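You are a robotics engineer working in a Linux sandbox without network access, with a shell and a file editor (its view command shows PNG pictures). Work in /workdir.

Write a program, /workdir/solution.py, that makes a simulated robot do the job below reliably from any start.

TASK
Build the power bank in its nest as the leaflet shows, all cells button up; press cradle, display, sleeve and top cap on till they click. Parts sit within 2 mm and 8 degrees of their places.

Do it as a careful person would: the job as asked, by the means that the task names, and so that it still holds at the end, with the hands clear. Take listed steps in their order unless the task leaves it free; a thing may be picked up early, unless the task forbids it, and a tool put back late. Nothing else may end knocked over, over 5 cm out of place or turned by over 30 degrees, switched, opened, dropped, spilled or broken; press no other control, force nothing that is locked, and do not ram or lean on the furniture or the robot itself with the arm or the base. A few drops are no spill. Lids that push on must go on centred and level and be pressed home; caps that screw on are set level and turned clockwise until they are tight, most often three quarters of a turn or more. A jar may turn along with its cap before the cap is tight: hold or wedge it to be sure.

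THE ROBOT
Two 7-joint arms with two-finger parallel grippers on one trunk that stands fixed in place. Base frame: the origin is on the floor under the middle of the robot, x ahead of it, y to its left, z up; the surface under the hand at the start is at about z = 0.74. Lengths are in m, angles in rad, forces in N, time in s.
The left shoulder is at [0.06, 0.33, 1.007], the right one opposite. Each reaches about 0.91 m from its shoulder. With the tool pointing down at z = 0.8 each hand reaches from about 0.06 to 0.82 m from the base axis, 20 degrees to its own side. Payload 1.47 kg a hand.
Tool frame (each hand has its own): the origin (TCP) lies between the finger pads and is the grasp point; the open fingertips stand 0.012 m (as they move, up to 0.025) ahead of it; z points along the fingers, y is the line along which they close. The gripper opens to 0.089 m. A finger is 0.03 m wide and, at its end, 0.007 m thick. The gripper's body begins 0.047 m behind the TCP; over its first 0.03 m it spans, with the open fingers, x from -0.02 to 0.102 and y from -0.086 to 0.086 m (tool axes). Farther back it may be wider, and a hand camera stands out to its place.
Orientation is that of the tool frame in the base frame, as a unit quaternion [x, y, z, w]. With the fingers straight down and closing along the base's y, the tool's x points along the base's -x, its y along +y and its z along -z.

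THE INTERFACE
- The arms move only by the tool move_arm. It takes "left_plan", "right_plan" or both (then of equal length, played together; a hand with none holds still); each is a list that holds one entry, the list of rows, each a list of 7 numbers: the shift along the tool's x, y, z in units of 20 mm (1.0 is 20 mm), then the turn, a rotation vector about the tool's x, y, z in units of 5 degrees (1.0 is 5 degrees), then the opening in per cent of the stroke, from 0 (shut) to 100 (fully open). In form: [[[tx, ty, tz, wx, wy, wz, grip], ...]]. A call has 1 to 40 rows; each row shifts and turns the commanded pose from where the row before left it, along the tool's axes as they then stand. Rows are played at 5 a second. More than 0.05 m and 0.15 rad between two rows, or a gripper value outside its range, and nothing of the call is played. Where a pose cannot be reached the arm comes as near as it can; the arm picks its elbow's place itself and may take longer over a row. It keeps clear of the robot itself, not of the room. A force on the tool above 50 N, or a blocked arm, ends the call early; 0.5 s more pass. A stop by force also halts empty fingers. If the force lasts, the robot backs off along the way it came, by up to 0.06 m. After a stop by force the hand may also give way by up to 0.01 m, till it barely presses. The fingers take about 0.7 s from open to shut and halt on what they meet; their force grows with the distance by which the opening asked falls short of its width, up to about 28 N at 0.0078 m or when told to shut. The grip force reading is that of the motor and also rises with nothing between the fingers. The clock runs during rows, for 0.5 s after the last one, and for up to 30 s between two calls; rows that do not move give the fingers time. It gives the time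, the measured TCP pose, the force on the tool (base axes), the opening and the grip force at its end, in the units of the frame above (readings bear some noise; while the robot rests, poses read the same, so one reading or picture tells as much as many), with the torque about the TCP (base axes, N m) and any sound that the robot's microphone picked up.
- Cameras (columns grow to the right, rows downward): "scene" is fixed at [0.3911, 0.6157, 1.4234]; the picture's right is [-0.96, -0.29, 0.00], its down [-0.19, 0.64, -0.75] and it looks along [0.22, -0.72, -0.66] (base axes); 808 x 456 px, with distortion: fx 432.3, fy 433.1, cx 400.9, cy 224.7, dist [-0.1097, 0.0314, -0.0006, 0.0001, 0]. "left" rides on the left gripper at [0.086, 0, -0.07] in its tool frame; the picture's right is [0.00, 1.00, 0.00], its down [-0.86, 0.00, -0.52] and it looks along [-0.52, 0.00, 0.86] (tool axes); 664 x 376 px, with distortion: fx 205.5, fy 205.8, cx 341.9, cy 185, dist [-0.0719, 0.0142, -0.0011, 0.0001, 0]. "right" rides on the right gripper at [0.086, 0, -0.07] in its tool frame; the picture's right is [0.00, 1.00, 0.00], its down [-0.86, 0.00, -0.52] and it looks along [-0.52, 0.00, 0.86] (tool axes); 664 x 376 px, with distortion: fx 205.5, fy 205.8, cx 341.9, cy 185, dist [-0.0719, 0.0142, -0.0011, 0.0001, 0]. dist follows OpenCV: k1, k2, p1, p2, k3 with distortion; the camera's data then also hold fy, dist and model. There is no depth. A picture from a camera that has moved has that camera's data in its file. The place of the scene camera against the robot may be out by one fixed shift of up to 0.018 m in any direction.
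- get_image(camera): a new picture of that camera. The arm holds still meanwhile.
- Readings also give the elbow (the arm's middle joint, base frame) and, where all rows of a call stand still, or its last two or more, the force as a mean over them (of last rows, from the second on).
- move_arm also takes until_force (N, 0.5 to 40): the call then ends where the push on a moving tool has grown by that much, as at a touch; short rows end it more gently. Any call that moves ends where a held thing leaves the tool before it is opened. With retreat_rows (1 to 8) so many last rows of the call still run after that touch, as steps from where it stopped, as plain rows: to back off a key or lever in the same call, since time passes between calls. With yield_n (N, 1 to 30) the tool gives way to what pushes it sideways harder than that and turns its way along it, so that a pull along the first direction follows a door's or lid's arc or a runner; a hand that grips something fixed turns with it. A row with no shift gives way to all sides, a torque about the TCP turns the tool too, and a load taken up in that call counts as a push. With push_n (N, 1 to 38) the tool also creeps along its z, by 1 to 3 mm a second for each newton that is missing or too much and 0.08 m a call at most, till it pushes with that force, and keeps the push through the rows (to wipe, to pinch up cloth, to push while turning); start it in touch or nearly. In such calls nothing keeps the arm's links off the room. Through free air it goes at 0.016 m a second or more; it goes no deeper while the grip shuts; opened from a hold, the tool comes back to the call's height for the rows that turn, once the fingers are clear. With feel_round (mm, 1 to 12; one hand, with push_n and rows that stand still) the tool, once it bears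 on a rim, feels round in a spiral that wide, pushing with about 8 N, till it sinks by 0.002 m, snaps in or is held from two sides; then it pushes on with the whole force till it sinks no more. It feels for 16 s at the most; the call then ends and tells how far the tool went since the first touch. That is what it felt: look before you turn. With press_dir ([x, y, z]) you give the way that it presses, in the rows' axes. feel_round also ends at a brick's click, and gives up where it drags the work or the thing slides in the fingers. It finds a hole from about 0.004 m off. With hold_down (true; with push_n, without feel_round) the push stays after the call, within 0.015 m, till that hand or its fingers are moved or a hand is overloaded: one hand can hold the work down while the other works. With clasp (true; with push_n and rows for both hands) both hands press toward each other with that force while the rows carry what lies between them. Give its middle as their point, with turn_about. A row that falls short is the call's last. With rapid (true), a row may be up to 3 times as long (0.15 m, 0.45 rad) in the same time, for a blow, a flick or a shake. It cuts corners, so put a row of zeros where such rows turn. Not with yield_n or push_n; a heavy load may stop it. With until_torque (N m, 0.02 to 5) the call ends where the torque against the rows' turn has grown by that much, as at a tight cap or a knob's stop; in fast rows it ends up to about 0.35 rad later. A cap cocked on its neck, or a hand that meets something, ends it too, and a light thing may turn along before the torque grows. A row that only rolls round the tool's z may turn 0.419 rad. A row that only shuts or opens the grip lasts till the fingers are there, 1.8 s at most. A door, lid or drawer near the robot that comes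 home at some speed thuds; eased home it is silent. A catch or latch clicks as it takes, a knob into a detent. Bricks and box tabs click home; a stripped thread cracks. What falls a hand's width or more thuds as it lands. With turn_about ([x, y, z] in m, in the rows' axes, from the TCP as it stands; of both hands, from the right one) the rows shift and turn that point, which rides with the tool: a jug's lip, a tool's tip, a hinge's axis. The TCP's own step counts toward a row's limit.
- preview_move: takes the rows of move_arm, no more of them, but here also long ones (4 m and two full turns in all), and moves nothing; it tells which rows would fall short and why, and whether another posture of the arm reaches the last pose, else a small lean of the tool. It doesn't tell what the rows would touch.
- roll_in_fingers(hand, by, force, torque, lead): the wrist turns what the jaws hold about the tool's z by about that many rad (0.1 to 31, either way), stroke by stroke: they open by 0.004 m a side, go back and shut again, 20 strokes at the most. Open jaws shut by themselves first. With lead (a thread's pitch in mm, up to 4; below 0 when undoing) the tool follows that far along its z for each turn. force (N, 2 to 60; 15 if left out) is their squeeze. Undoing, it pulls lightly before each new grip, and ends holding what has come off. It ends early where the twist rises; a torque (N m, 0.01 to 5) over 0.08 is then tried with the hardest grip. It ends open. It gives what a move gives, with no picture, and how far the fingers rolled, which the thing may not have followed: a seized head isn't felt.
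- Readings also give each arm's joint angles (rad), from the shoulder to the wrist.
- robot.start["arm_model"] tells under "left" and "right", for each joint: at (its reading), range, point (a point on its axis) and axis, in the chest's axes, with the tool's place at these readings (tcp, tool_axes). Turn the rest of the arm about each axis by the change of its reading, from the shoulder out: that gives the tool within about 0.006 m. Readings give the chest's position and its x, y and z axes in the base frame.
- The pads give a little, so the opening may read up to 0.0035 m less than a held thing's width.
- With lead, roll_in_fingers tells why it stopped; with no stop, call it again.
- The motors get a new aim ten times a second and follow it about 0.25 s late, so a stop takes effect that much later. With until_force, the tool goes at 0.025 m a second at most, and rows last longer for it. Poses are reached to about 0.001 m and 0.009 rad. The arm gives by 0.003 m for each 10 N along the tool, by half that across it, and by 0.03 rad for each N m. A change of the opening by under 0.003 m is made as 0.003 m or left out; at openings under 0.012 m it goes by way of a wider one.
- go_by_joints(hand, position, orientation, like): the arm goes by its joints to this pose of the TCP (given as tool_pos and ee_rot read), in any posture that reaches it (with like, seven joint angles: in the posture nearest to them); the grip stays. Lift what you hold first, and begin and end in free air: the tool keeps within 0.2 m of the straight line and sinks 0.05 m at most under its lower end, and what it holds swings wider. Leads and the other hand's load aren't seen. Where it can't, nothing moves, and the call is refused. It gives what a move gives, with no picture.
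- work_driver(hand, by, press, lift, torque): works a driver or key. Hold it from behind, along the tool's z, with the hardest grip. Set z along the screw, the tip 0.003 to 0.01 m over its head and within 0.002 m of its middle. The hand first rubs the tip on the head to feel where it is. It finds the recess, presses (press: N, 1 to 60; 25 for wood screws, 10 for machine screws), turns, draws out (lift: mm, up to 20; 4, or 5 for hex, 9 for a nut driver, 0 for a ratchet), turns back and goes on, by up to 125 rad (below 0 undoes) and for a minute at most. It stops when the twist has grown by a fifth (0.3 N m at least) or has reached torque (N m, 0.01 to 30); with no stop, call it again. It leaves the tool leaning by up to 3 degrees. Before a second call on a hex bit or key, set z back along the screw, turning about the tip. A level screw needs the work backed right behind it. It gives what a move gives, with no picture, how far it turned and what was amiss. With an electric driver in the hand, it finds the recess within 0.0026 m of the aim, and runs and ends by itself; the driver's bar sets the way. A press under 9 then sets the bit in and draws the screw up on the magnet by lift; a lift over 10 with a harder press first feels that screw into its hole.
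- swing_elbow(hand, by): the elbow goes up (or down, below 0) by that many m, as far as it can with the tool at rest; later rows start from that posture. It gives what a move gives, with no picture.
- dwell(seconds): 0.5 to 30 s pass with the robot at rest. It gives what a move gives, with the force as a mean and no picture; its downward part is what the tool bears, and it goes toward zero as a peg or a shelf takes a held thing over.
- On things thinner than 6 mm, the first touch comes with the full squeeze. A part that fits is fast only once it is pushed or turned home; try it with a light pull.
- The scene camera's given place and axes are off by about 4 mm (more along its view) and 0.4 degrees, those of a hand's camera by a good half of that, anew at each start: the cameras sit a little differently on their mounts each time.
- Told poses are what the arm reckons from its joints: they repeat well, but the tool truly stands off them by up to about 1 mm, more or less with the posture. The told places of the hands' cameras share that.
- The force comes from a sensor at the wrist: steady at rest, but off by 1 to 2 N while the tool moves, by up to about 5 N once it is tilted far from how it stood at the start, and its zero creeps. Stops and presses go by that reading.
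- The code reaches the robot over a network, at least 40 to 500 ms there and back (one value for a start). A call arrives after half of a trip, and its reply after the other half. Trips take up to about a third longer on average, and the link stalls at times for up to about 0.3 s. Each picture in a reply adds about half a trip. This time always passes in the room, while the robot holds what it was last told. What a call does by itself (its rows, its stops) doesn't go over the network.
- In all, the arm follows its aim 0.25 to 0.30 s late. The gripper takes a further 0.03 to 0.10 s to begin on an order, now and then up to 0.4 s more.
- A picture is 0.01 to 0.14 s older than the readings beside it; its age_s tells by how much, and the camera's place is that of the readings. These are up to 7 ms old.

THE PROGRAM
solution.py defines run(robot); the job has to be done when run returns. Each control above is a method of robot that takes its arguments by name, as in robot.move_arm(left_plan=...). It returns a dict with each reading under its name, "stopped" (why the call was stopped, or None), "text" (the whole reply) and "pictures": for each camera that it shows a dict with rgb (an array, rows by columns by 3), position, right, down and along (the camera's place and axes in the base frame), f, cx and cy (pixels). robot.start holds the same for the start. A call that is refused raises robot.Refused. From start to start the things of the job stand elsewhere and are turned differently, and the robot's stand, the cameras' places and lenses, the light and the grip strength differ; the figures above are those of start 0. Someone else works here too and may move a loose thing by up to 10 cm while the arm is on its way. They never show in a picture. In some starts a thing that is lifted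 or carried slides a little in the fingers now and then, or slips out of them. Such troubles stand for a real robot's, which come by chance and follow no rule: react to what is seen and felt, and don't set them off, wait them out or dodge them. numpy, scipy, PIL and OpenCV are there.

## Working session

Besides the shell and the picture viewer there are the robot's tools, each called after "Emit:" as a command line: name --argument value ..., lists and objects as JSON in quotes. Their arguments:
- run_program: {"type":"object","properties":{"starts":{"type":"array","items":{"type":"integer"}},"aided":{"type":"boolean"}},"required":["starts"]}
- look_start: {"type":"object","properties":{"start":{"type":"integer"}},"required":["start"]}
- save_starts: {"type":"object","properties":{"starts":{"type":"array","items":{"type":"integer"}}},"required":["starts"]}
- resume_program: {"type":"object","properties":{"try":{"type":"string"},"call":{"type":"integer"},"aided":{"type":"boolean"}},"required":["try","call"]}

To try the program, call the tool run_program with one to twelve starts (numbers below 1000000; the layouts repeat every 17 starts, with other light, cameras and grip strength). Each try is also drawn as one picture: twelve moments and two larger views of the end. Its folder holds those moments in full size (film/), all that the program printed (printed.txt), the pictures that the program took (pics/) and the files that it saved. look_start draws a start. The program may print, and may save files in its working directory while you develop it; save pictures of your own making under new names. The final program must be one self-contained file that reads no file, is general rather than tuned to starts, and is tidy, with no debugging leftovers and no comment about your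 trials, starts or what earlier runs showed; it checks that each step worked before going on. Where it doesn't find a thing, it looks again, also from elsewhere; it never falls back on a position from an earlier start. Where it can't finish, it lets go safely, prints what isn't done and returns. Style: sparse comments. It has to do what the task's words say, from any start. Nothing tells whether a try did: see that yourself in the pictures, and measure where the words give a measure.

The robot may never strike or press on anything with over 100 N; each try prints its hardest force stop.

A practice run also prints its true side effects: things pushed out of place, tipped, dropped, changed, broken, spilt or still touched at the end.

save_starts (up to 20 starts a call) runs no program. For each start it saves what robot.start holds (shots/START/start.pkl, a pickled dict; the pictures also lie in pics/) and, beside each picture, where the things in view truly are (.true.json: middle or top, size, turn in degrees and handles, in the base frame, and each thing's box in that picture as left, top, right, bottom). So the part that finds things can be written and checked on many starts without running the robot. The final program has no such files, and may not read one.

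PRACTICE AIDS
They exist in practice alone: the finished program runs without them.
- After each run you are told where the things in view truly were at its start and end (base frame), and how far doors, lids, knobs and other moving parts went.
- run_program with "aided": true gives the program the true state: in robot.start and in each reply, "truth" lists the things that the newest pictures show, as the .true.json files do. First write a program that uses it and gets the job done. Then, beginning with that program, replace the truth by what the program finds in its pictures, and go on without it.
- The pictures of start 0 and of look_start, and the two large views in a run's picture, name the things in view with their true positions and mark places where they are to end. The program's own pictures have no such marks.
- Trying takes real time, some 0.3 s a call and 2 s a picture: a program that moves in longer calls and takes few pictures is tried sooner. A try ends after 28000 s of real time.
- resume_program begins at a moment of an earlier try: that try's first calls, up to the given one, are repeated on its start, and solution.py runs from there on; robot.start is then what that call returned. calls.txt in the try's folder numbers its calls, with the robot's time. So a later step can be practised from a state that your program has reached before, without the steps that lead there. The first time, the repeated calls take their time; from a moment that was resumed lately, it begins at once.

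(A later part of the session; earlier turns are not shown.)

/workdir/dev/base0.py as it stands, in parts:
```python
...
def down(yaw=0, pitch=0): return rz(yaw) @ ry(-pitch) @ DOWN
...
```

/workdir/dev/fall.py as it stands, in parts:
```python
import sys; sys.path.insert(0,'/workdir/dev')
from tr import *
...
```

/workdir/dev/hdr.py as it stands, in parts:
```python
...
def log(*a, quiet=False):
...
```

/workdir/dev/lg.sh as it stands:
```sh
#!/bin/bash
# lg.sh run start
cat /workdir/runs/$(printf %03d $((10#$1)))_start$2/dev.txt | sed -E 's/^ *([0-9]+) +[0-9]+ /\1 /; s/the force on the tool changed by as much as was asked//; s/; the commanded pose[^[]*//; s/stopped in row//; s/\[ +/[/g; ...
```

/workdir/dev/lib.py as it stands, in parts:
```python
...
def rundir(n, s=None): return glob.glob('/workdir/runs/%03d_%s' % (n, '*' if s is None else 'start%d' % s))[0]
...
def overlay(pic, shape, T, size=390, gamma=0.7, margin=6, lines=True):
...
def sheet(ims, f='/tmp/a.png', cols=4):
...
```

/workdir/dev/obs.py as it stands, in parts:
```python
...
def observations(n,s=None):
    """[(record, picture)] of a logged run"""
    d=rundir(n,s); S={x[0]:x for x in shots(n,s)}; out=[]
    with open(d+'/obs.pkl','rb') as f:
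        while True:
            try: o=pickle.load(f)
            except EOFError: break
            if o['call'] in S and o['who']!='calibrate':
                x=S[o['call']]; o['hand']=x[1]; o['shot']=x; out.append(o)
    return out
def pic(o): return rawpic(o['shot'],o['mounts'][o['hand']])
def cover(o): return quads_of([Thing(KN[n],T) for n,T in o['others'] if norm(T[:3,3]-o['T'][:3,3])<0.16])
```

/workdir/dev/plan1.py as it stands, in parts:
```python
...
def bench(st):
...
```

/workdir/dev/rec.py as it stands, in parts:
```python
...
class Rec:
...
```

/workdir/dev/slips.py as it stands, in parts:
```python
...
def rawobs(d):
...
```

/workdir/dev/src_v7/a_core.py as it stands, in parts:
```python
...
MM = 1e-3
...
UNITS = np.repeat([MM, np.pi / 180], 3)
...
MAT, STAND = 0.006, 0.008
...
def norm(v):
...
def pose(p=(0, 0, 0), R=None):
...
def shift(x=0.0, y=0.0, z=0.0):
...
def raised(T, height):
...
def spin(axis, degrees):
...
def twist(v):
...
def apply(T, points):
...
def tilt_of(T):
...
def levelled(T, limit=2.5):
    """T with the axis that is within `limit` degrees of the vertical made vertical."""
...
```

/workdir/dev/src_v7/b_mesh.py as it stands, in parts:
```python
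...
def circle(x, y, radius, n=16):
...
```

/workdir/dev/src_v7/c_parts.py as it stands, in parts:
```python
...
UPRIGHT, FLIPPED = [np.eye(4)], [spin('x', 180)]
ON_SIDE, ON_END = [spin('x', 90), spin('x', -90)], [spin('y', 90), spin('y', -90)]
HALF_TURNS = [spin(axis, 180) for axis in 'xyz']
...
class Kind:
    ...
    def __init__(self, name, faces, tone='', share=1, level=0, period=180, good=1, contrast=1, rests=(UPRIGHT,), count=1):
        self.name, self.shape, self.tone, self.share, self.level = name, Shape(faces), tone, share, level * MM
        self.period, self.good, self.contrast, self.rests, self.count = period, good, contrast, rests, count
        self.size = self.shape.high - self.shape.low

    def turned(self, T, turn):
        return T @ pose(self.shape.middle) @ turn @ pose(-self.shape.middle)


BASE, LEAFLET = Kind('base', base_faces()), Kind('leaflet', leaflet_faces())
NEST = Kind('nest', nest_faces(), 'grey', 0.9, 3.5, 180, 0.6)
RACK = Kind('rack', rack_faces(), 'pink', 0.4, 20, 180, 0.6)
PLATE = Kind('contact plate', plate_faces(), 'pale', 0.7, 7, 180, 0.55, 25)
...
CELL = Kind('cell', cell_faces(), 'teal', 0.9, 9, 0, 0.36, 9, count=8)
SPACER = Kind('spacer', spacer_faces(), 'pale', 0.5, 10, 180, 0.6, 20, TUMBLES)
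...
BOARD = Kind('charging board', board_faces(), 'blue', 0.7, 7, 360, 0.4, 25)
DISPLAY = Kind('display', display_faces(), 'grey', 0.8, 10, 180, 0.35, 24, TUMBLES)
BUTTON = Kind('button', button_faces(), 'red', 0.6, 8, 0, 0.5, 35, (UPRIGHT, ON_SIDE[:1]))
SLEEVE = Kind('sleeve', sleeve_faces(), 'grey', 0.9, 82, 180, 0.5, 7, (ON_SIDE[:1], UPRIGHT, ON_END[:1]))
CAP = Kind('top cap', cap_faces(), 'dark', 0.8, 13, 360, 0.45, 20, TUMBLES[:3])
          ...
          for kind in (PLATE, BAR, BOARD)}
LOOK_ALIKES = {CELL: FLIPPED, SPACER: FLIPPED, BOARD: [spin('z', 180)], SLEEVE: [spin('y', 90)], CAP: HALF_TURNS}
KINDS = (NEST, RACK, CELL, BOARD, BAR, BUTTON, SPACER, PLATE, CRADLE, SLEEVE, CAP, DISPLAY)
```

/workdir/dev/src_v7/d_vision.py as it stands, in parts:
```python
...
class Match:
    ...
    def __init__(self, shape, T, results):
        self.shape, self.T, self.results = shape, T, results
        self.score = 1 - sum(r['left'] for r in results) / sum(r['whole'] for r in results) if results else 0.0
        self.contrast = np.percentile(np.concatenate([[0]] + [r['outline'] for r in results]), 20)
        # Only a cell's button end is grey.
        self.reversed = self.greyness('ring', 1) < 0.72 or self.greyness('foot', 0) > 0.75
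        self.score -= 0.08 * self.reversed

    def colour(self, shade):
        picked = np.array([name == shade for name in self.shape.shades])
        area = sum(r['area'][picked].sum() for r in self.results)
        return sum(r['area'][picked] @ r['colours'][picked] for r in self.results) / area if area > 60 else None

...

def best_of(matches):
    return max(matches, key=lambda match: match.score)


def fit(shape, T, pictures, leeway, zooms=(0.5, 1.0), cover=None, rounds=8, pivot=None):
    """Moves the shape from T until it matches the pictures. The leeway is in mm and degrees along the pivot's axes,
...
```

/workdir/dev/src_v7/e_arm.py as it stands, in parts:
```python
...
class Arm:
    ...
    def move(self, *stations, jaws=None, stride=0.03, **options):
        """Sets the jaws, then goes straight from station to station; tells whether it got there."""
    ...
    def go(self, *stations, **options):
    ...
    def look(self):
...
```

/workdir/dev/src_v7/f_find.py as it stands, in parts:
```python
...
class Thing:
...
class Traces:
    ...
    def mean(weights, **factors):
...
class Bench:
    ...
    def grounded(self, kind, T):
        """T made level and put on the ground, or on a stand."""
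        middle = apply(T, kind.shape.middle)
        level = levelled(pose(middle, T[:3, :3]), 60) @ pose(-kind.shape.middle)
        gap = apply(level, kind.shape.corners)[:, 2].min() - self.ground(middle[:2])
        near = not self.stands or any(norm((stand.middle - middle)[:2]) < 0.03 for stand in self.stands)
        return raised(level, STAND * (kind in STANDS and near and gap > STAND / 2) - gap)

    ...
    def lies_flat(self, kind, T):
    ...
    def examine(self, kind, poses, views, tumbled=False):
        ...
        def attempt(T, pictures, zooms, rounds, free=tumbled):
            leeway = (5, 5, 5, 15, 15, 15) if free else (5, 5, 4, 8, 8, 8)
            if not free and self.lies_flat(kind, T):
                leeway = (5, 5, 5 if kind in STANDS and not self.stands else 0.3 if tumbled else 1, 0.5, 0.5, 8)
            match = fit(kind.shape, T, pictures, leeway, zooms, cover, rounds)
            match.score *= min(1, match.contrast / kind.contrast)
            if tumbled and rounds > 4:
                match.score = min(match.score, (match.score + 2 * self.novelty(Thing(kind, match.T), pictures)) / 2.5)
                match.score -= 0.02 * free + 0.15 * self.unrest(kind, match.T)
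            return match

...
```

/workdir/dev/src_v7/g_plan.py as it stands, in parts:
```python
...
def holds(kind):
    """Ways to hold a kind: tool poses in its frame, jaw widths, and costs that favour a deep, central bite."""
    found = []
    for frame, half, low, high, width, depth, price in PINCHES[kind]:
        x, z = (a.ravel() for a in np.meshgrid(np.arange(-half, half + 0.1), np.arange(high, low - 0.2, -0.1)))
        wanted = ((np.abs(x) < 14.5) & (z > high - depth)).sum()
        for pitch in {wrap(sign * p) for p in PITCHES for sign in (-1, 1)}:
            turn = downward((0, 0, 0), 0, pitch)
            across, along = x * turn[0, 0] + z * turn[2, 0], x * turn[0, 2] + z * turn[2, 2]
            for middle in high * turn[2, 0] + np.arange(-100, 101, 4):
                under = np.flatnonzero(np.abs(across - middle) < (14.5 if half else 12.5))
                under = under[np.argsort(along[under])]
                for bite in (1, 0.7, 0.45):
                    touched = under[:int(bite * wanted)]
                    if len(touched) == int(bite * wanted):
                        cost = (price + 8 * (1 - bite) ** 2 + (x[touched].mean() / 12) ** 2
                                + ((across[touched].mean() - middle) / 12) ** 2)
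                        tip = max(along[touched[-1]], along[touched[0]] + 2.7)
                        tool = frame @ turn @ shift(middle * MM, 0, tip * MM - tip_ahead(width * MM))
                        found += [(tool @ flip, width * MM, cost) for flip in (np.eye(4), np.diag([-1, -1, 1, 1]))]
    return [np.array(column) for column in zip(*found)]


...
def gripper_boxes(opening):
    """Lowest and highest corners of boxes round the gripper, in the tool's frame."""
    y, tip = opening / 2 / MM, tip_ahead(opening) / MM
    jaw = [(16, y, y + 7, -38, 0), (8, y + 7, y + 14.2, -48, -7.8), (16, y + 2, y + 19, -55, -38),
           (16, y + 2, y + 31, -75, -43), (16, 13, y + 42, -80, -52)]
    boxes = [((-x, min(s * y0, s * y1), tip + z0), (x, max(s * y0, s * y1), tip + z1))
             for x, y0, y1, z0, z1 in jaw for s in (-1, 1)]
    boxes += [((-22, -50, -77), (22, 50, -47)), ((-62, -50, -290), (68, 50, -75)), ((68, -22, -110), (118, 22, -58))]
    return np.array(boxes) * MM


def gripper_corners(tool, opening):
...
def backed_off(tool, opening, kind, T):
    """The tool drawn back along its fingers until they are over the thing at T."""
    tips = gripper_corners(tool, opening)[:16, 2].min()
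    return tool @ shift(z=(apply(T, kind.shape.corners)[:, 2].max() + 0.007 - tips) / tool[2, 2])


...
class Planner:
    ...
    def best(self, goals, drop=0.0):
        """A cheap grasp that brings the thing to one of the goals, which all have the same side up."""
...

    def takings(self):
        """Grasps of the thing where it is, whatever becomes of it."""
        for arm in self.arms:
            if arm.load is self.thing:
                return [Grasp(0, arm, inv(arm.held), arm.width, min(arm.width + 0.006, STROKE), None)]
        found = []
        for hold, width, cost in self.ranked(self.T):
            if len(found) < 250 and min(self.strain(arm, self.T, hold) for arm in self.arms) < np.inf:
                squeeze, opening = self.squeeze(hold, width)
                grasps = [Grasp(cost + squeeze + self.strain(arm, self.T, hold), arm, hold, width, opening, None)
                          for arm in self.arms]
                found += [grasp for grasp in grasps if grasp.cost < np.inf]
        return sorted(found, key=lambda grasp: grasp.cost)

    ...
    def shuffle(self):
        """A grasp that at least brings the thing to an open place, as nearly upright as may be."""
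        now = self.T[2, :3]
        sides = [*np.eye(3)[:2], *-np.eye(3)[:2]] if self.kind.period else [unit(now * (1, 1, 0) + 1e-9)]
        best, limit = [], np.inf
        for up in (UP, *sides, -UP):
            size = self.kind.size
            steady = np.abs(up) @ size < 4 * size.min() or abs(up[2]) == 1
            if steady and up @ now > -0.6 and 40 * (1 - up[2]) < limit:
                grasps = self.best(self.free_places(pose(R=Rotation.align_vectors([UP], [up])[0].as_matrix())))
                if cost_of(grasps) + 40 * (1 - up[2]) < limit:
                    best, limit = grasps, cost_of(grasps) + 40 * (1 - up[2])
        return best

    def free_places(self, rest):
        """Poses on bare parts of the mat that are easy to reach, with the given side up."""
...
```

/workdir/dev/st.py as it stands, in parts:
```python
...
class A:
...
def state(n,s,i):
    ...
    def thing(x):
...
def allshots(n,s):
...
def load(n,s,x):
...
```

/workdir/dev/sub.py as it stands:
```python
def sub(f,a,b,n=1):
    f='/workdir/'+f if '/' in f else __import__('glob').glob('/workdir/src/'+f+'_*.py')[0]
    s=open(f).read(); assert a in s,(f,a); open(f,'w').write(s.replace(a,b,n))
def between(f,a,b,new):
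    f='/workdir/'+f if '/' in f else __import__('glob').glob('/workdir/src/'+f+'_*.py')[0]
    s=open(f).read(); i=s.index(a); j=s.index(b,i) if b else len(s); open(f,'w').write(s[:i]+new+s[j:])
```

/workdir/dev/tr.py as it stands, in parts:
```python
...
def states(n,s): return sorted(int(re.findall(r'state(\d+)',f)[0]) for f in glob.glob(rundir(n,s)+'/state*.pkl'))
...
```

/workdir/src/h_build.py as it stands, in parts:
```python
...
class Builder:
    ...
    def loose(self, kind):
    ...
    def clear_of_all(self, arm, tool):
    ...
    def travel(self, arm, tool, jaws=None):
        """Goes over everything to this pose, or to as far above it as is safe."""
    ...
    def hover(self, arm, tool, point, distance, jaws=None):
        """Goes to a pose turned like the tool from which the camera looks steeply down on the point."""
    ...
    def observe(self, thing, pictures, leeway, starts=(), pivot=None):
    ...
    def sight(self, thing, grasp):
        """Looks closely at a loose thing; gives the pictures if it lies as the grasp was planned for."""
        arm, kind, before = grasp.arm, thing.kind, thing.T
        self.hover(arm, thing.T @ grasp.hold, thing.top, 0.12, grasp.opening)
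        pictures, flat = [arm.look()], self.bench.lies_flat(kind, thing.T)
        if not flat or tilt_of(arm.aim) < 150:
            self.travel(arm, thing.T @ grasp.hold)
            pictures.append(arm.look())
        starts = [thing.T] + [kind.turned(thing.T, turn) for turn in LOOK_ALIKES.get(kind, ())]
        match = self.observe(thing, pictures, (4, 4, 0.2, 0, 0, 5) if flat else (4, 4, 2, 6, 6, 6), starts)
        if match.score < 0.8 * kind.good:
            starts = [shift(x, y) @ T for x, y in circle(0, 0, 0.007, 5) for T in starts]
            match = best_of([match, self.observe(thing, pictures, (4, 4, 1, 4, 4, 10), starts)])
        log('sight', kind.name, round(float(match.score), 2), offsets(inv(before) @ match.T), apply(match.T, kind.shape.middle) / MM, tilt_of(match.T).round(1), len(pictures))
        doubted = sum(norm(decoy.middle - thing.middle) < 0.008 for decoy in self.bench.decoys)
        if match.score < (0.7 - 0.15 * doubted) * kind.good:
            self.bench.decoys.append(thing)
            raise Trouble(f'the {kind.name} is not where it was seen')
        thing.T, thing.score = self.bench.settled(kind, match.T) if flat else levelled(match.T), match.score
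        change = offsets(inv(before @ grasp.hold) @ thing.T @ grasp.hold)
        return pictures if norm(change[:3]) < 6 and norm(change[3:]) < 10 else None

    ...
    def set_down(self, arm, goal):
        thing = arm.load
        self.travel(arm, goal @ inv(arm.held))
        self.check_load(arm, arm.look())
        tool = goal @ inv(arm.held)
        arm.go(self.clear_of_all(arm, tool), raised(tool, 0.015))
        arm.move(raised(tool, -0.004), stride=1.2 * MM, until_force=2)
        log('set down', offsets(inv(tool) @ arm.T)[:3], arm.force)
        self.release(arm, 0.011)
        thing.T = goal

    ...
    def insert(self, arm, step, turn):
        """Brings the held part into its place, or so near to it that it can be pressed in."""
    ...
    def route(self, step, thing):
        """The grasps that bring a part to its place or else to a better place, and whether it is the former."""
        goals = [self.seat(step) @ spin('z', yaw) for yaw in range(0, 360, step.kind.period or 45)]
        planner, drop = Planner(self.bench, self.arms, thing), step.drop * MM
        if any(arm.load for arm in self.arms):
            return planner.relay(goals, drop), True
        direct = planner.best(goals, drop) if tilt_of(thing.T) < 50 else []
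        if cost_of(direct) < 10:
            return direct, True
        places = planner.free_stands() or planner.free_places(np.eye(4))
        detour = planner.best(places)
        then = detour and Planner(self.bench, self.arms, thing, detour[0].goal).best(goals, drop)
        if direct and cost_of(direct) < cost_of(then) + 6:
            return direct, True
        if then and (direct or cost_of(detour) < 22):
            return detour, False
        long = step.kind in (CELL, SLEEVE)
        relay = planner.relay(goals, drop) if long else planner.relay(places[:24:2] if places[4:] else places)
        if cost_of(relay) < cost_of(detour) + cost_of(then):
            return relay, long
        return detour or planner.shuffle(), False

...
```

```bash
cd /workdir && cat dev/lib.py dev/truth.py dev/calls.py dev/plan3.py dev/real.py
```

```text
import glob, json, sys, time, pickle, os
os.environ.setdefault('OPENBLAS_NUM_THREADS', '1')
for _f in sorted(glob.glob('/workdir/src/*.py')): exec(compile(open(_f).read(), _f, 'exec'))
def log(*a, quiet=False):
    if not quiet or os.environ.get('V'): print(*a)
np.set_printoptions(precision=3, suppress=True, linewidth=220)
cv2.setNumThreads(1)
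from rec import read
def told(p):
    U, _, Vt = np.linalg.svd(np.array([p['right'], p['down'], p['along']]).T)
    return pose(p['position'], U @ Vt)
def rundir(n, s=None): return glob.glob('/workdir/runs/%03d_%s' % (n, '*' if s is None else 'start%d' % s))[0]
def shots(n, s=None):
    """[(call, hand, data, tool pose, reply)] of a logged run"""
    d = rundir(n, s); L = read(d); fs = [f for f in sorted(glob.glob(d + '/pics/*.png'), key=lambda f: int(os.path.basename(f).split('_')[0]))]
    k = sum(1 for x in L if x[1] == 'get_image'); fs = fs[len(fs) - k:]
    out = []; last = L[0][3]
    for c, name, kw, r in L:
        if 'left_tool_pos' in r: last = r
        if name == 'get_image':
            h = kw['camera']; p = dict(r['pictures'][h]); p['file'] = fs[len(out)]; p['rgb'] = cv2.imread(p['file'])[:, :, ::-1]
            out.append((c, h, p, pose(last[h + '_tool_pos'], Rotation.from_quat(last[h + '_ee_rot']).as_matrix()) if h != 'scene' else None, last))
    return out
def six(T): return np.r_[T[:3, 3] * 1e3, np.degrees(rotvec(T))].round(2)
def overlay(pic, shape, T, size=390, gamma=0.7, margin=6, lines=True):
    w = Window(pic, shape, T, 1.0, margin); z = size / max(w.width, w.height)
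    w = Window(pic, shape, T, z, int(margin * z))
    im = (255 * (w.image.clip(0, 255) / 255) ** (gamma / GAMMA)).astype(np.uint8)
    idx, _ = rasterize(apply(w.view @ T, shape.quads), w.focal, w.cx - .5, w.cy - .5, w.width, w.height)
    g = np.r_[shape.group, -1][idx]; e = np.zeros(g.shape, bool); e[:, :-1] |= g[:, 1:] != g[:, :-1]; e[:-1] |= g[1:] != g[:-1]
    if lines: im[e] = 0.4 * im[e] + 0.6 * np.array([255, 0, 255])
    out = np.zeros((size, size, 3), np.uint8); im = im[:size, :size]; out[:im.shape[0], :im.shape[1]] = im
    return out
def sheet(ims, f='/tmp/a.png', cols=4):
    ims = list(ims)
    while len(ims) % cols: ims.append(ims[0] * 0)
    cv2.imwrite(f, np.vstack([np.hstack(ims[i:i + cols]) for i in range(0, len(ims), cols)])[:, :, ::-1])
def tune(fn, obs, names, iters=6, leeway=(3, 3, 3, 3, 3, 3), fixed={}):
    """fit the dimensions of fn jointly with one pose per picture"""
    import inspect
    P = {k: v.default for k, v in inspect.signature(fn).parameters.items()}; P.update(fixed)
    obs = [[p, T, T] for p, T in obs]
    for it in range(iters):
        sh = Shape(fn(**P)); n = len(sh.shades)
        alts = [[Shape(fn(**{**P, k: P[k] + s * 0.2})) for s in (-1, 1)] for k in names]
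        H = np.eye(len(names)) * 3.0; g = np.zeros(len(names)); sc = []
        for o in obs:
            m = fit(sh, o[1], [o[0]], leeway, zooms=(0.5, 1.0) if it == 0 else (1.0,)); o[1] = T = m.T; sc.append(m.score)
            w = Window(o[0], sh, T); r = w.compare(sh, T, False)
            share = w.coverage(w.render(sh, T)[0], n + 2); body = share[..., :n].sum(2) > .5
            around = (w.valid & ~grow(body, 2)).astype(np.float32)[..., None] + 1e-4
            ground = blur(w.image * around, 2.) / blur(around, 2.); used = w.valid & grow(body, 5); gate = used[..., None].astype(np.float32)
            gain = ((blur(w.image.mean(2), 1.5)[used, None].clip(0) + 1.5) / 255) ** (1 / GAMMA - 1) / GAMMA
            def res(s, T):
                a = blur(w.coverage(w.render(s, T)[0], n + 2), .6); d = (w.image - a[..., :n] @ (255 * (r['colours'] / 255) ** GAMMA) - a[..., n:n + 1] * ground) * gate
                return ((blur(d, .6) - .85 * blur(d, 2.5))[used] * gain).ravel()
            r0 = res(sh, T); wt = 1 / (1 + r0 ** 2 / (9 * np.median(r0 ** 2) + 30))
            J = [(res(b, T) - res(a, T)) / 0.4 for a, b in alts]
            for i in range(6):
                d = np.eye(6)[i] * (0.2e-3 if i < 3 else np.radians(.4))
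                J.append((res(sh, T @ twist(d)) - res(sh, T @ twist(-d))) / (0.4 if i < 3 else .8))
            J = np.array(J).T; v = 4 * (wt * r0 ** 2).mean(); A = J.T @ (J * wt[:, None]) / v; b = J.T @ (wt * r0) / v; k = len(names)
            Ai = np.linalg.inv(A[k:, k:] + np.diag(1 / np.maximum(leeway, 1e-4) ** 2))
            H += A[:k, :k] - A[:k, k:] @ Ai @ A[k:, :k]; g += b[:k] - A[:k, k:] @ Ai @ b[k:]
        d = (-1.3 * np.linalg.solve(H, g)).clip(-.7, .7)
        for k, x in zip(names, d): P[k] = round(float(P[k] + x), 3)
    print(fn.__name__, 'score', np.round(sc, 2), 'last step', np.abs(d).max().round(2), '\n  ', ', '.join('%s=%.2f(%.2f)' % (k, P[k], s) for k, s in zip(names, np.sqrt(np.diag(np.linalg.inv(H))))))
    return Shape(fn(**P)), obs
def zoomed(im, size=390, gm=.6):
    z = size / max(im.shape[:2]); im = (255 * (cv2.resize(np.ascontiguousarray(im).astype(np.uint8), None, fx=z, fy=z, interpolation=cv2.INTER_CUBIC) / 255.) ** gm).astype(np.uint8)[:size, :size]
    o = np.zeros((size, size, 3), np.uint8); o[:im.shape[0], :im.shape[1]] = im; return o
os.system('rm -f /tmp/a.png')
U6 = np.repeat([1e-3, np.pi / 180], 3)
def rawpic(s, mount=CAMERA):
    C = told(s[2]); tool = pose(s[3][:3, 3], C[:3, :3] @ CAMERA[:3, :3].T)
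    return Picture(s[2], tool, mount, s[4][s[1] + '_opening'])
def log6(T): return np.r_[T[:3, 3], rotvec(T)]
def fingercal(ss):
    out = []
    for s in ss:
        p = rawpic(s); p.hand = apply(p.tool, Shape(linkage_faces(p.opening)).quads)
        m = fit(Shape(finger_faces(p.opening)), p.tool, [p], (4, 4, 4, .02, .02, .2)); out.append(log6(inv(m.T) @ p.tool))
    return twist(np.median(out, 0)) @ CAMERA
def survey(st):
    """calibrated survey pictures and all truth items of a recorded start"""
    n = 6 if st < 9 else 7; S = shots(n, st); f = '/tmp/mount%d.pkl' % st
    if not os.path.exists(f): pickle.dump({h: fingercal([s for s in S if s[1] == h][:4:3]) for h in ('left', 'right')}, open(f, 'wb'))
    M = pickle.load(open(f, 'rb')); truth = []
    for c, name, kw, r in read(rundir(n, st)):
        for t in r.get('truth', []):
            if not any(u['name'] == t['name'] and norm(np.subtract(u['centre'], t['centre'])) < 0.008 for u in truth): truth.append(t)
    return [rawpic(s, M[h]) for h in M for s in [s for s in S if s[1] == h][:4]], truth
import sys,glob; sys.path.insert(0,'/workdir/dev')
from rec import read
L=read(glob.glob('/workdir/runs/%03d_start%s'%(int(sys.argv[1]),sys.argv[2]))[0]); last=None
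for c,n,kw,r in L:
    if n=='get_image' and int(sys.argv[3])<=c<=int(sys.argv[4]):
        x=[(t['name'].split()[-1],t['centre'],t['yaw'],t['tilt'],t['foot_top_z']) for t in r.get('truth',[]) if any(k in t['name'] for k in sys.argv[5:])]
        if x!=last: print(c,*x)
        last=x
import sys,glob,re; sys.path.insert(0,'/workdir/dev')
from rec import read
import numpy as np
np.set_printoptions(precision=3,suppress=True,linewidth=250)
d=glob.glob('/workdir/runs/'+sys.argv[1])[0]; L=read(d); a,b=int(sys.argv[2]),int(sys.argv[3])
for c,n,kw,r in L[1:]:
    if a<=c<=b:
        h=kw.get('hand') or kw.get('camera') or ('left' if 'left_plan' in kw else 'right')
        if n=='get_image': print(c,'pic',h); continue
        rows=np.array(kw[h+'_plan'][0]) if n=='move_arm' else None
        snd=[l for l in r['text'].split('\n') if not re.match(r'(t:|left_|right_|chest|(left|right) joints allow)',l)]
        print(c,r['t'],h[0],n[:4],'' if rows is None else '%dx %s g%.1f'%(len(rows),(rows[:,:3].sum(0)*20).round(2),rows[-1,6]*.888),{k:v for k,v in kw.items() if k in('until_force','push_n','feel_round','yield_n')} or '',(np.array(r[h+'_tool_pos'])*1e3).round(1),r[h+'_contact_force'],'w%.1f'%(r[h+'_opening']*1e3),np.degrees(r[h+'_joint angles']).round(1) if len(sys.argv)>4 else '',' | '.join(snd)[:int(__import__('os').environ.get('W',110))])
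import sys; sys.path.insert(0,'/workdir/dev')
from fall import *
def chain(B,step,t):
    out=[]; T0=t.T; t0=time.time()
    for _ in range(4):
        g,direct=B.route(step,t)
        if not g: out.append('NONE'); break
        out.append('+'.join('%s%.0f/w%d'%(x.arm.hand[0],x.cost,x.width/MM) for x in g)+'/%d>%d'%(180-tilt_of(t.T@g[0].hold),180-tilt_of(g[-1].goal@g[-1].hold))+('' if direct else ' t%d'%round(tilt_of(g[-1].goal))))
        if direct: break
        t.T=g[-1].goal
    else: out.append('LOOP')
    t.T=T0; return ' | '.join(out)+' (%.0fs)'%(time.time()-t0)
if __name__=='__main__':
  print({k.name:len(holds(k)[0]) for k in PINCHES})
  for s,st,kind in ((55,423,CELL),(63,221,CELL),(52,381,BUTTON),(67,351,DISPLAY)):
    B=state(31,s,st); t=B.loose(kind)[0]
    if kind is DISPLAY: t.T=pose((.649,.053,.7565)-t.middle)@t.T
    print(s,chain(B,STEPS[len(B.stack)-1],t))
import sys; sys.path.insert(0,'/workdir/dev')
from fall import *
def real(n,s,st,kind,near=None):
    """the bench just before a hunt that ended at state st, and the pictures"""
    B=state(n,s,st); b=B.bench; P=[pic(n,s,x) for x in [x for x in allshots(n,s) if x[0]<=st][-10:]]
    b.first_pictures=[pic(n,s,x) for x in allshots(n,s)[:8]]
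    l=[l for c,l in lines(n,s,'HUNT') if c==st][-1]; at=np.array(l.split('[')[2].split(']')[0].split(),float)*MM
    t=min(B.loose(kind),key=lambda t:norm(t.middle-at)); b.things.remove(t); return B,P,t
def one(a):
    import lib; L=[]; lib.log=lambda *a,quiet=False: L.append(' '.join(map(str,a)))
    n,s,c,l=a; kind=KN[re.search('HUNT (.*?) (True|False)',l)[1]]; B,P,t=real(n,s,c,kind); b=B.bench; t0=time.time(); step=STEPS[len(B.stack)-1]
    u=b.likeliest(kind,P[:8],[raised(B.seat(step),r*MM) for r in (0,step.rims[-1])]); L.append('close'); m=b.examine(kind,[t.T],b.views(P),True)
    print(s,c,desc(t),'->',u and desc(u),'%.0fs'%(time.time()-t0),' '.join('%s/%s'%tuple(x.split()[1:3]) if 'new' in x else '|' for x in L if 'likely' not in x),flush=True)
if __name__=='__main__':
    import multiprocessing as mp
    n=int(sys.argv[1]); S=[int(d.split('start')[-1]) for d in glob.glob('/workdir/runs/%03d_*'%n)]
    with mp.Pool(2) as p: p.map(one,[(n,s,c,l) for s in S for c,l in lines(n,s,'HUNT') if c in states(n,s)[1:]],1)
```

```bash
cd /workdir && python3 - <<'E'
import sys; sys.path.insert(0,'dev')
from sub import *
sub('dev/obs.py',"x=S[o['call']]; o['hand']=x[1]; o['shot']=x; out.append(o)","x=S[o['call']]; o['hand']=x[1]; o['shot']=(*x[:3],pose(bias[x[1]])@x[3],x[4]); out.append(o)")
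sub('dev/obs.py',"    with open(d+'/obs.pkl','rb') as f:","    bias=dict(zip(('left','right'),(a['bias'] for a in pickle.load(open(glob.glob(d+'/state*.pkl')[0],'rb'))['arms'])))\n    with open(d+'/obs.pkl','rb') as f:")
E
cat > /tmp/d1.py <<'E'
import sys; sys.path.insert(0,'/workdir/dev')
from obs import *
def one(a):
    n,s=a; out=[]
    try: O=observations(n,s)
    except Exception as e: return []
    last={}
    for o in O:
        if o['kind']=='display' and o['who'] in ('sight','pick'): last[o['call']]=o
    for c,o in last.items():
        p=pic(o); m=fit(DISPLAY.shape,o['T'],[p],(1,1,.2,.5,.5,1),cover=cover(o))
        d,sc=m.colour('digit'),m.colour('screen')
        f=fit(DISPLAY.shape,DISPLAY.turned(m.T,spin('x',180)),[p],(1,1,.2,.5,.5,1),cover=cover(o))
        out.append((n,s,c,o['who'],round(float(m.score),2),round(float(f.score),2),None if d is None else round(d.mean()),None if sc is None else round(sc.mean()),[round(x.mean()) for x in map(m.colour,['case:%d'%i for i in range(4)]) if x is not None],round(tilt_of(m.T))))
    return out
import multiprocessing as mp
S=[(int(d.split('/')[-1][:3]),int(d.split('start')[-1])) for n in (31,32,33) for d in sorted(glob.glob('/workdir/runs/%03d_*'%n))]
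with mp.Pool(2) as p:
    for r in p.map(one,S,1):
        if r: print(r[0][:2],' | '.join(' '.join(map(str,x[2:])) for x in r))
E
time python3 /tmp/d1.py
```

```text
(31, 51) 404 sight 0.66 0.55 None 41 [] 0 | 406 pick 0.47 0.44 81 69 [41] 0
(31, 52) 318 sight 0.56 0.5 None 54 [81] 7 | 320 pick 0.56 0.48 76 43 [73] 11
(31, 54) 324 sight 0.6 0.48 117 81 [] 0 | 326 pick 0.61 0.56 69 38 [110] 1
(31, 56) 303 sight 0.61 0.53 None 128 [150] 1 | 305 pick 0.71 0.64 75 42 [113] 0
(31, 58) 349 sight 0.62 0.5 None 55 [] 2 | 351 pick 0.67 0.63 53 30 [100] 0
(31, 62) 308 sight 0.67 0.5 120 55 [] 0 | 310 pick 0.75 0.68 72 40 [119] 0
(31, 64) 570 sight 0.31 0.32 64 56 [] 0 | 572 pick 0.56 0.49 45 24 [60] 1
(31, 65) 314 sight 0.59 0.58 None 111 [] 3 | 316 pick 0.6 0.54 84 64 [63] 3
(31, 66) 459 sight 0.51 0.4 96 61 [] 0 | 461 pick 0.71 0.72 136 116 [74] 0
(31, 67) 310 sight 0.65 0.63 None 222 [] 1 | 312 pick 0.63 0.58 91 68 [69] 0
(32, 68) 350 sight 0.73 0.61 None 82 [] 0 | 352 pick 0.49 0.47 109 99 [69] 0
(32, 69) 318 sight 0.44 0.35 None 58 [] 8 | 320 pick 0.42 0.34 70 34 [71] 8
(32, 70) 449 sight 0.65 0.55 None 61 [] 2 | 451 pick 0.65 0.61 67 45 [78] 0
(32, 72) 316 sight 0.45 0.31 92 37 [] 0 | 318 pick 0.61 0.49 61 22 [85] 0
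(32, 73) 324 sight 0.56 0.43 None 82 [121] 1 | 326 pick 0.71 0.61 71 37 [106] 0
(32, 74) 302 sight 0.52 0.38 106 57 [] 0 | 304 pick 0.63 0.58 52 28 [78] 0
(32, 75) 346 sight 0.63 0.49 None 51 [] 1 | 348 pick 0.59 0.55 57 27 [100] 0
(32, 76) 351 sight 0.56 0.52 None 111 [58] 1 | 353 pick 0.46 0.43 82 75 [61] 0
(32, 77) 398 sight 0.59 0.53 191 147 [] 23 | 400 pick 0.68 0.52 82 21 [87] 23
(32, 79) 344 sight 0.72 0.54 104 35 [] 0 | 346 pick 0.77 0.68 78 38 [123] 0
(32, 80) 328 sight 0.57 0.46 101 57 [] 0 | 330 pick 0.67 0.61 62 38 [75] 0
(33, 71) 422 sight 0.59 0.46 87 46 [] 0 | 424 pick 0.54 0.48 56 28 [91] 0
(33, 75) 305 sight 0.64 0.49 None 50 [] 1 | 307 pick 0.66 0.6 56 30 [99] 0
(33, 81) 323 sight 0.32 0.34 66 65 [] 0 | 325 pick 0.42 0.42 23 27 [59] 0
(33, 83) 309 sight 0.5 0.38 89 54 [] 0 | 311 pick 0.74 0.75 148 132 [56] 0
(33, 84) 322 sight 0.7 0.7 None 173 [] 3 | 324 pick 0.6 0.54 79 55 [71] 3
(33, 85) 305 sight 0.71 0.6 None 66 [] 0 | 307 pick 0.52 0.46 105 87 [62] 0
(33, 86) 387 sight 0.32 0.24 None 97 [] 5 | 389 pick 0.3 0.29 59 48 [64] 5 | 434 sight 0.79 0.79 192 198 [] 0 | 436 pick 0.46 0.48 97 98 [69] 1 | 511 sight 0.74 0.74 156 161 [61] 1 | 513 pick 0.69 0.69 122 124 [59] 0 | 593 sight 0.74 0.74 141 146 [64] 1 | 595 pick 0.7 0.69 116 119 [67] 0 | 674 sight 0.75 0.75 154 159 [64] 1 | 676 pick 0.69 0.69 132 133 [72] 0 | 758 sight 0.75 0.75 144 147 [59] 1 | 760 pick 0.7 0.7 123 125 [76] 0 | 838 sight 0.72 0.72 163 167 [70] 1 | 840 pick 0.66 0.66 130 130 [77] 0 | 919 sight 0.75 0.75 167 172 [79] 1 | 921 pick 0.7 0.7 119 119 [63] 0
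(33, 87) 316 sight 0.66 0.65 None 164 [] 2 | 318 pick 0.62 0.6 96 84 [82] 0
(33, 88) 323 sight 0.52 0.41 None 68 [] 1 | 325 pick 0.54 0.45 81 35 [109] 0
(33, 89) 369 sight 0.5 0.33 144 69 [] 0 | 371 pick 0.65 0.49 96 28 [123] 0
(33, 90) 418 sight 0.55 0.48 None 89 [98] 1 | 420 pick 0.63 0.56 57 27 [80] 0
real	0m23.019s
user	0m38.892s
sys	0m2.344s
```

```bash
cd /workdir && cat > /tmp/d2.py <<'E'
import sys; sys.path.insert(0,'/workdir/dev')
from obs import *
ims=[]
for n,s,cs in ((33,81,(323,325)),(31,64,(570,572)),(33,86,(387,389,434,436))):
    last={o['call']:o for o in observations(n,s) if o['kind']=='display' and o['who'] in ('sight','pick')}
    for c in cs:
        o=last[c]; ims.append(overlay(pic(o),DISPLAY.shape,o['T'],size=240))
sheet(ims)
E
python3 /tmp/d2.py; W=170 dev/lg.sh 33 81 | grep -A14 "STEP 14"; python3 dev/truth.py 33 81 320 330 display; W=170 dev/lg.sh 33 86 | grep -A8 "STEP 14" | head -12;  python3 dev/truth.py 33 86 380 390 display
```

```text
320 == STEP 14 display cpu 55
320 grasp left direct 2.2 [0. 8. 29.91] 0 24
323 sight display 0.32 [1.77 0.12 0. -0. 0. -1.06] [726.47 235.43 750.55] 0.0 1
325 last look 0.41 [0.04 0.48 0. -0.02 -0.02 0.17]
328 gripped 24.1 [0.68 0.68 0.17] [-0.1 -0.4 0.1]
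333 in hand display [0.84 0.82 0.83 0.8 0.8 0.77 0.42 0.4] [0.17 -0.03 0.05 -0.38 0.55 0.03]
333 track charging board 0.38 [-1.01 -0.33 0.09 -0.1] [0.29 0.3 -0.03]
335 in hand display [0.77 0.74 0.74 0.72 0.71 0.69 0.44 0.36] [0. 0.02 -0. 0.03 0.08 0.01]
336 lower [0.1 -1.28 1.26] [0. -0.4 1.1]
337 push [612.91 -92. 3.96] 0.6 [-0.1 -0.7 4.7] 0 
338 >>> heard: snap
338 push [612.31 -91.7 2.86] 0.3 [-0.7 -0.3 8.1] 1 
340 == STEP 15 button cpu 57
340 grasp right direct 6.4 [0.79 0.79 30.31] 20 9
345 sight button 0.75 [-0.44 -0.55 -0. -0. 0. 0.] [774.16 -33.83 750.84] 0.0 1
320 ('display', [0.727, 0.233, 0.751], -86.0, 0, [0.746, 0.756])
382 == STEP 14 display cpu 89
382 grasp left direct 3.4 [3.61 0. 30.] 13 14
387 sight display 0.33 [-0.67 -1.1 0.36 0.12 1.7 2.64] [651.24 362.71 745.93] 5.2 2
389 last look 0.3 [-0.72 -0.33 -0.06 -0.06 -0.03 0.75]
394 gripped 14.8 [0.07 1.7 -0.37] [1.2 -0.5 2.5]
397 TROUBLE the display slipped out of the fingers
431 HUNT display True 0.79 [599.67 427.31 745.99] 0 [599.66 427.1 745.9] 0.0
431 == STEP 14 display cpu 97
431 grasp left direct 0.6 [-0. 0. 28.47] 0 14
434 sight display 0.79 [0.29 0.12 -0.01 0. -0. 0.32] [599.84 427.36 745.9] 0.0 1
436 last look 0.47 [1.92 -0.21 -0.01 0. 0.03 -0.66]
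436 BOTH 0.67 [-0.37 -0.06 -1.23 -0.05 1.36 -0.22]
382 ('display', [0.652, 0.362, 0.749], -113.0, 18, [0.74, 0.758])
```

View /tmp/a.png

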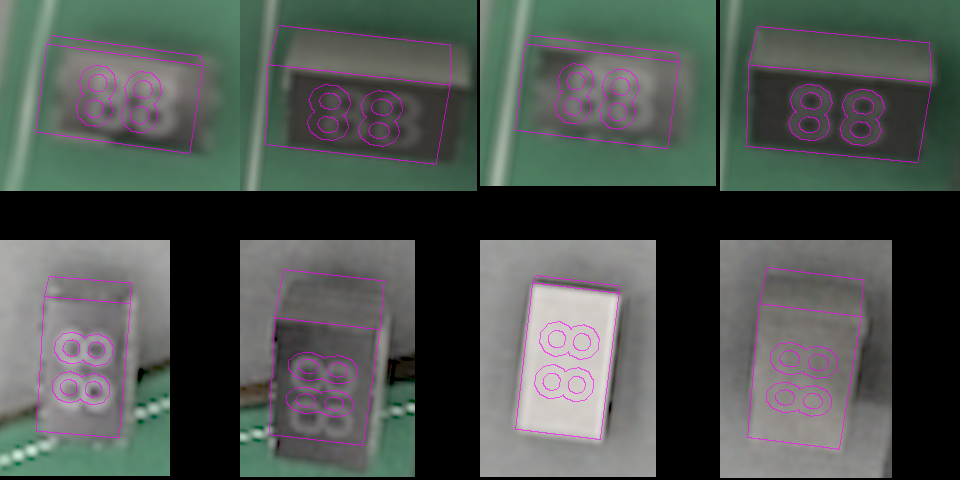

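```bash
cd /workdir && cp -r src dev/src_v8 && python3 - <<'E'
import sys; sys.path.insert(0,'dev')
from sub import *
sub('d',"""        # Only a cell's button end is grey.
        self.reversed = self.greyness('ring', 1) < 0.72 or self.greyness('foot', 0) > 0.75
""","""        # Only a cell's button end is grey, and only the display's face has digits.
        self.reversed = (self.greyness('ring') < 0.72 or self.greyness('foot') > 0.75
                         or np.mean(self.colour('digit') - self.colour('screen')) < 2.5)
""")
between('d',"        return sum(r['area'][picked] @","\n\ndef best_of","""        total = sum((r['area'][picked] @ r['colours'][picked] for r in self.results), np.zeros(3))
        return total / (area if area > 60 else np.nan)

    def greyness(self, shade):
        return self.colour(shade).min() / (self.colour(shade).max() + 1)
""")
sub('c',"""        return T @ pose(self.shape.middle) @ turn @ pose(-self.shape.middle)
""","""        return T @ pose(self.shape.middle) @ turn @ pose(-self.shape.middle)

    def unrolled(self, T):
        \"\"\"A round thing's pose with its y axis level.\"\"\"
        return T if self.period else T @ spin('z', np.degrees(np.arctan2(T[2, 1], T[2, 0])))
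""")
sub('c',"""        self.size = self.shape.high - self.shape.low
""","""        self.size = self.shape.high - self.shape.low
        self.small = self.size.max() < 0.03
""")
sub('c',"""LOOK_ALIKES = {CELL: FLIPPED, SPACER: FLIPPED, BOARD: [spin('z', 180)], SLEEVE: [spin('y', 90)], CAP: HALF_TURNS}""",
"""LOOK_ALIKES = {CELL: FLIPPED, SPACER: FLIPPED, BOARD: [spin('z', 180)], DISPLAY: FLIPPED + ON_SIDE, CAP: HALF_TURNS,
               BUTTON: [spin('z', yaw) @ spin('y', 90) for yaw in range(0, 180, 45)], SLEEVE: [spin('y', 90)]}""")
sub('f',"""        level = levelled(pose(middle, T[:3, :3]), 60) @ pose(-kind.shape.middle)
        gap = apply(level, kind.shape.corners)""","""        level = levelled(pose(middle, T[:3, :3]), 60) @ pose(-kind.shape.middle)
        gap = apply(level, kind.shape.corners)""")
sub('f',"""            match.score *= min(1, match.contrast / kind.contrast)
""","""            match.T, match.score = kind.unrolled(match.T), match.score * min(1, match.contrast / kind.contrast)
""")
sub('g',"np.arange(-100, 101, 4):","np.arange(-100, 101, 1 if kind.small and pitch % 90 == 45 else 4):")
sub('g',"""    jaw = [(16, y, y + 7, -38, 0), (8, y + 7, y + 14.2, -48, -7.8), (16, y + 2, y + 19, -55, -38),
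           (16, y + 2, y + 31, -75, -43), (16, 13, y + 42, -80, -52)]""","""    jaw = [(14.5, y, y + 7, -38, 0), (16, y, y + 7, -38, -1.5), (8, y + 7, y + 14.2, -48, -7.8),
           (16, y + 2, y + 19, -55, -38), (16, y + 2, y + 31, -75, -43), (16, 13, y + 42, -80, -52)]""")
sub('g',"[:16, 2].min()","[:32, 2].min()")
sub('g',"""    def takings(self):""","""    def lay(self, places):
        \"\"\"A grasp that lays the thing down. A small one may have to be let go a little over its place, since the
        fingers' corners stand out beyond it.\"\"\"
        return self.best(places) or self.best(places * int(self.kind.small), 0.02)

    def takings(self):""")
sub('g',"grasps = self.best(self.free_places(pose(","grasps = self.lay(self.free_places(pose(")
sub('h',"detour = planner.best(places)","detour = planner.lay(places)")
sub('h',"""        arm.go(self.clear_of_all(arm, tool), raised(tool, 0.015))
        arm.move(raised(tool, -0.004), stride=1.2 * MM, until_force=2)
""","""        spare = gripper_corners(tool, arm.opening)[:, 2].min() - self.bench.table - MAT - 0.5 * MM
        low = raised(tool, -(min(spare, 0.004) if thing.kind.small else 0.004))
        arm.go(self.clear_of_all(arm, tool), raised(low, 0.019))
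        arm.move(low, stride=1.2 * MM, until_force=2)
""")
between('h',"        starts = [thing.T] + [kind.turned(thing.T, turn) for turn in LOOK_ALIKES","        log('sight'","""        starts = [kind.turned(thing.T, turn) for turn in LOOK_ALIKES.get(kind, ())]
        starts = [thing.T] + [self.bench.grounded(kind, T) if flat else T for T in starts]
        leeway = (4, 4, 0.2, 0, 0, 30 if kind is BUTTON else 5) if flat else (4, 4, 2, 6, 6, 6)
        if kind.small:
            starts[1:1] = [kind.turned(thing.T, twist(side * step * UNITS)) for side in (-1, 1)
                           for step in np.diag([2.5, 2.5, 0, 15, 15, 0])[[0, 1] if flat else [0, 1, 3, 4]]]
        match = self.observe(thing, pictures, leeway, starts)
        if match.score < 0.8 * kind.good:
            starts = [shift(x, y) @ T for x, y in circle(0, 0, 0.007, 5) for T in starts]
            match = best_of([match, self.observe(thing, pictures, (4, 4, 1, 4, 4, 10), starts)])
""")
E
cat dev/fall.py | head -50; cat dev/slips.py | head -30
```

```text
import sys; sys.path.insert(0,'/workdir/dev')
from tr import *
S29=[34,35,36,37,38,39,40,41,42,43,45,47]
def pic(n,s,x):
    arm=next(a for a in arms if a.hand==x[1]); x[2]['rgb']=cv2.imread(x[2]['file'])[:,:,::-1]
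    p=rawpic((x[0],x[1],x[2],pose(arm.bias)@x[3],x[4]),arm.mount); del x[2]['rgb']; p.call,p.truth,p.file=x[0],x[4]['truth'],x[2]['file']; return p
def fallen(s,n=29):
    a,b,c=states(n,s); B0=state(n,s,a); B=state(n,s,c); P=[pic(n,s,x) for x in allshots(n,s) if x[0]>b]
    truth=[t for t in truthof(P) if t['name'] in NM]
    for t in truth: t['kind']=NM[t['name']]; t['moved']=all(norm(u.middle-t['centre'])>.004 for u in B0.bench.all(t['kind']))
    return B0,B,P,truth
if __name__=='__main__':
    R=collections.defaultdict(list)
    for s in S29:
        B0,B,P,truth=fallen(s)
        for t in truth:
            if t['moved']: R[t['kind'].name].append('%d:%d/%d'%(s,t['tilt'],t['foot_top_z'][0]*1e3-700))
        if s==34: print(truth[0])
    for k,v in R.items(): print(k,*v)
def prepared(s,n=29):
    B0,B,P,truth=fallen(s,n); b=B.bench; b.at_first=B0.bench.things; b.first_pictures=[pic(n,s,x) for x in allshots(n,s)[:8]]
    return B,P,truth
import sys; sys.path.insert(0,'/workdir/dev')
from lib import *
KN={k.name:k for k in (*KINDS,BASE)}
NM={'contact plate':PLATE,'lithium cell':CELL,'cell spacer':SPACER,'contact bar':BAR,'charging board':BOARD,'power button cap':BUTTON,'cell cradle':CRADLE,'charge display':DISPLAY,'metal sleeve':SLEEVE,'top cap':CAP}
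def rawobs(d):
    out=[]
    if not os.path.exists(d+'/obs.pkl'): return out
    with open(d+'/obs.pkl','rb') as f:
        while True:
            try: out.append(pickle.load(f))
            except EOFError: return out
def toolof(r,h): return pose(r[h+'_tool_pos'],Rotation.from_quat(r[h+'_ee_rot']).as_matrix())
def held_cases(n,s):
    d=rundir(n,s); L={c:(nm,kw,r) for c,nm,kw,r in read(d)}; last=None; seen=set(); held=None; grip=-1
    for o in rawobs(d):
        if o['who']!='check_load' or o['call'] in seen: continue
        c=o['call']; seen.add(c); h=L[c][1]['camera']; k=KN[o['kind']]
        j=max(i for i in L if i<c and h+'_tool_pos' in L[i][2]); tool=toolof(L[j][2],h)
        tool=pose(tool[:3,3],told(L[c][2]['pictures'][h])[:3,:3]@CAMERA[:3,:3].T)
        g=max([i for i in L if i<c and L[i][0]=='move_arm' and h+'_plan' in L[i][1] and L[i][1][h+'_plan'][0][-1][6]>0],default=0)
        first=g!=grip
        if first: grip=g; held=inv(tool)@o['T0']
        touched=any('until_force' in L[i][1] for i in range(g+2,c) if i in L)
        T0=tool@held; mid=apply(T0,k.shape.middle)
        t=[t for t in L[c][2].get('truth',[]) if NM.get(t['name']) is k and norm(t['centre']-mid)<.03]
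        t=min(t,key=lambda t:norm(t['centre']-mid)) if t else None
        yield dict(o=o,call=c,kind=k,hand=h,tool=tool,T0=T0,t=t,touched=touched,first=first,d=None if t is None else tool[:3,:3].T@(t['centre']-mid)/MM,w=L[j][2][h+'_opening'])
if __name__=='__main__':
  for s in sys.argv[2:]:
    print('==',s); n=0
```

```bash
cd /workdir && python3 - <<'E'
import sys; sys.path.insert(0,'dev')
from sub import *
between('h',"    def sight(self","        log('sight'",'''    def recognise(self, thing, pictures):
        """Fits a loose thing, which may lie otherwise than was thought."""
        kind, flat = thing.kind, self.bench.lies_flat(thing.kind, thing.T)
        starts = [kind.turned(thing.T, turn) for turn in LOOK_ALIKES.get(kind, ())]
        starts = [thing.T] + [self.bench.grounded(kind, T) if flat else T for T in starts]
        if kind.small:
            nudges = np.diag([2.5, 2.5, 0, 15, 15, 0] * UNITS)[[0, 1] if flat else [0, 1, 3, 4]]
            starts += [pose(thing.middle) @ twist(nudge) @ pose(-thing.middle) @ thing.T for nudge in (*nudges, *-nudges)]
        leeway = (4, 4, 0.2, 0, 0, 30 if kind is BUTTON else 5) if flat else (4, 4, 2, 6, 6, 6)
        match = self.observe(thing, pictures, leeway, starts)
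        if match.score < 0.8 * kind.good:
            starts = [shift(x, y) @ T for x, y in circle(0, 0, 0.007, 5) for T in starts]
            match = best_of([match, self.observe(thing, pictures, (4, 4, 1, 4, 4, 10), starts)])
        return match

    def sight(self, thing, grasp):
        """Looks closely at a loose thing; gives the pictures if it lies as the grasp was planned for."""
        arm, kind, before = grasp.arm, thing.kind, thing.T
        self.hover(arm, thing.T @ grasp.hold, thing.top, 0.12, grasp.opening)
        pictures, flat = [arm.look()], self.bench.lies_flat(kind, thing.T)
        if not flat or tilt_of(arm.aim) < 150:
            self.travel(arm, thing.T @ grasp.hold)
            pictures.append(arm.look())
        match = self.recognise(thing, pictures)
''')
E
cat > dev/resight.py <<'E'
import sys; sys.path.insert(0,'/workdir/dev')
from fall import *
def one(a):
    n,s=a; out=[]; seen=set()
    for o in rawobs(rundir(n,s)):
        if o['kind'] not in sys.argv[2:] or o['who'] not in ('sight','recognise') or o['call'] in seen: continue
        c=o['call']; seen.add(c); st=max(x for x in states(n,s) if x<c); B=state(n,s,st); k=KN[o['kind']]
        t=min(B.loose(k),key=lambda t:norm(t.T-o['T0'])); P=[pic(n,s,x) for x in allshots(n,s) if st<x[0]<=c][-2:]
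        t0=time.time(); m=B.recognise(t,P); tr=[x for x in P[-1].truth if NM.get(x['name']) is k]; u=Thing(k,m.T); old=Thing(k,o['T'])
        if norm(u.middle-old.middle)>.0007 or abs(tilt_of(u.T)-tilt_of(old.T))>3:
            out.append('%d/%d:%d %s %.2f>%.2f tilt %.0f>%.0f (%s) err %s > %s %.1fs'%(n,s,c,k.name,o['score'],m.score,tilt_of(old.T),tilt_of(u.T),tr and tr[0]['tilt'],tr and ((old.middle-tr[0]['centre'])/MM).round(1),tr and ((u.middle-tr[0]['centre'])/MM).round(1),time.time()-t0))
    return out
import multiprocessing as mp
S=[(int(d.split('/')[-1][:3]),int(d.split('start')[-1])) for n in map(int,sys.argv[1].split(',')) for d in sorted(glob.glob('/workdir/runs/%03d_*'%n))]
with mp.Pool(2) as p:
    for r in p.map(one,S,1):
        for x in r: print(x)
E
time python3 dev/resight.py 31,32,33 display button
```

```text
31/52:318 display 0.49>0.50 tilt 7>18 (18) err [-1.2  1.2 -3. ] > [-1.2  0.6 -2.8] 0.7s
31/64:570 display 0.31>0.35 tilt 0>0 (0) err [-0.2  2.7 -0.3] > [ 0.3  0.8 -0.3] 0.3s
32/69:318 display 0.42>0.47 tilt 8>21 (18) err [-0.6  0.7 -1.9] > [-0.5 -0.4 -1.9] 0.7s
33/81:323 display 0.32>0.40 tilt 0>0 (0) err [-0.5  2.4 -0.4] > [-0.2  0.2 -0.4] 0.3s
33/86:434 display 0.79>0.77 tilt 0>180 (180) err [0.8 1.4 0.9] > [0.8 1.4 0.9] 0.2s
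33/86:511 display 0.74>0.73 tilt 1>179 (180) err [0.5 0.6 1.4] > [0.5 0.6 1.3] 0.8s
33/86:593 display 0.74>0.72 tilt 1>179 (180) err [-0.3  1.1  1.3] > [-0.3  1.1  1.3] 0.8s
33/86:674 display 0.74>0.72 tilt 1>179 (180) err [0.5 0.5 1.4] > [0.5 0.5 1.4] 0.7s
33/86:758 display 0.77>0.75 tilt 1>179 (180) err [0.1 1.  0.6] > [0.1 1.  0.6] 0.8s
33/86:838 display 0.72>0.71 tilt 1>179 (180) err [0.8 0.7 1.2] > [0.8 0.7 1.2] 0.8s
33/86:919 display 0.75>0.73 tilt 1>179 (180) err [0.3 1.  1. ] > [0.3 1.  0.9] 0.7s
33/87:426 button 0.58>0.62 tilt 0>90 (90) err [-0.8  0.3 -0.8] > [-1.5 -0.5 -0.6] 0.5s
real	0m16.942s
user	0m32.033s
sys	0m0.478s
```

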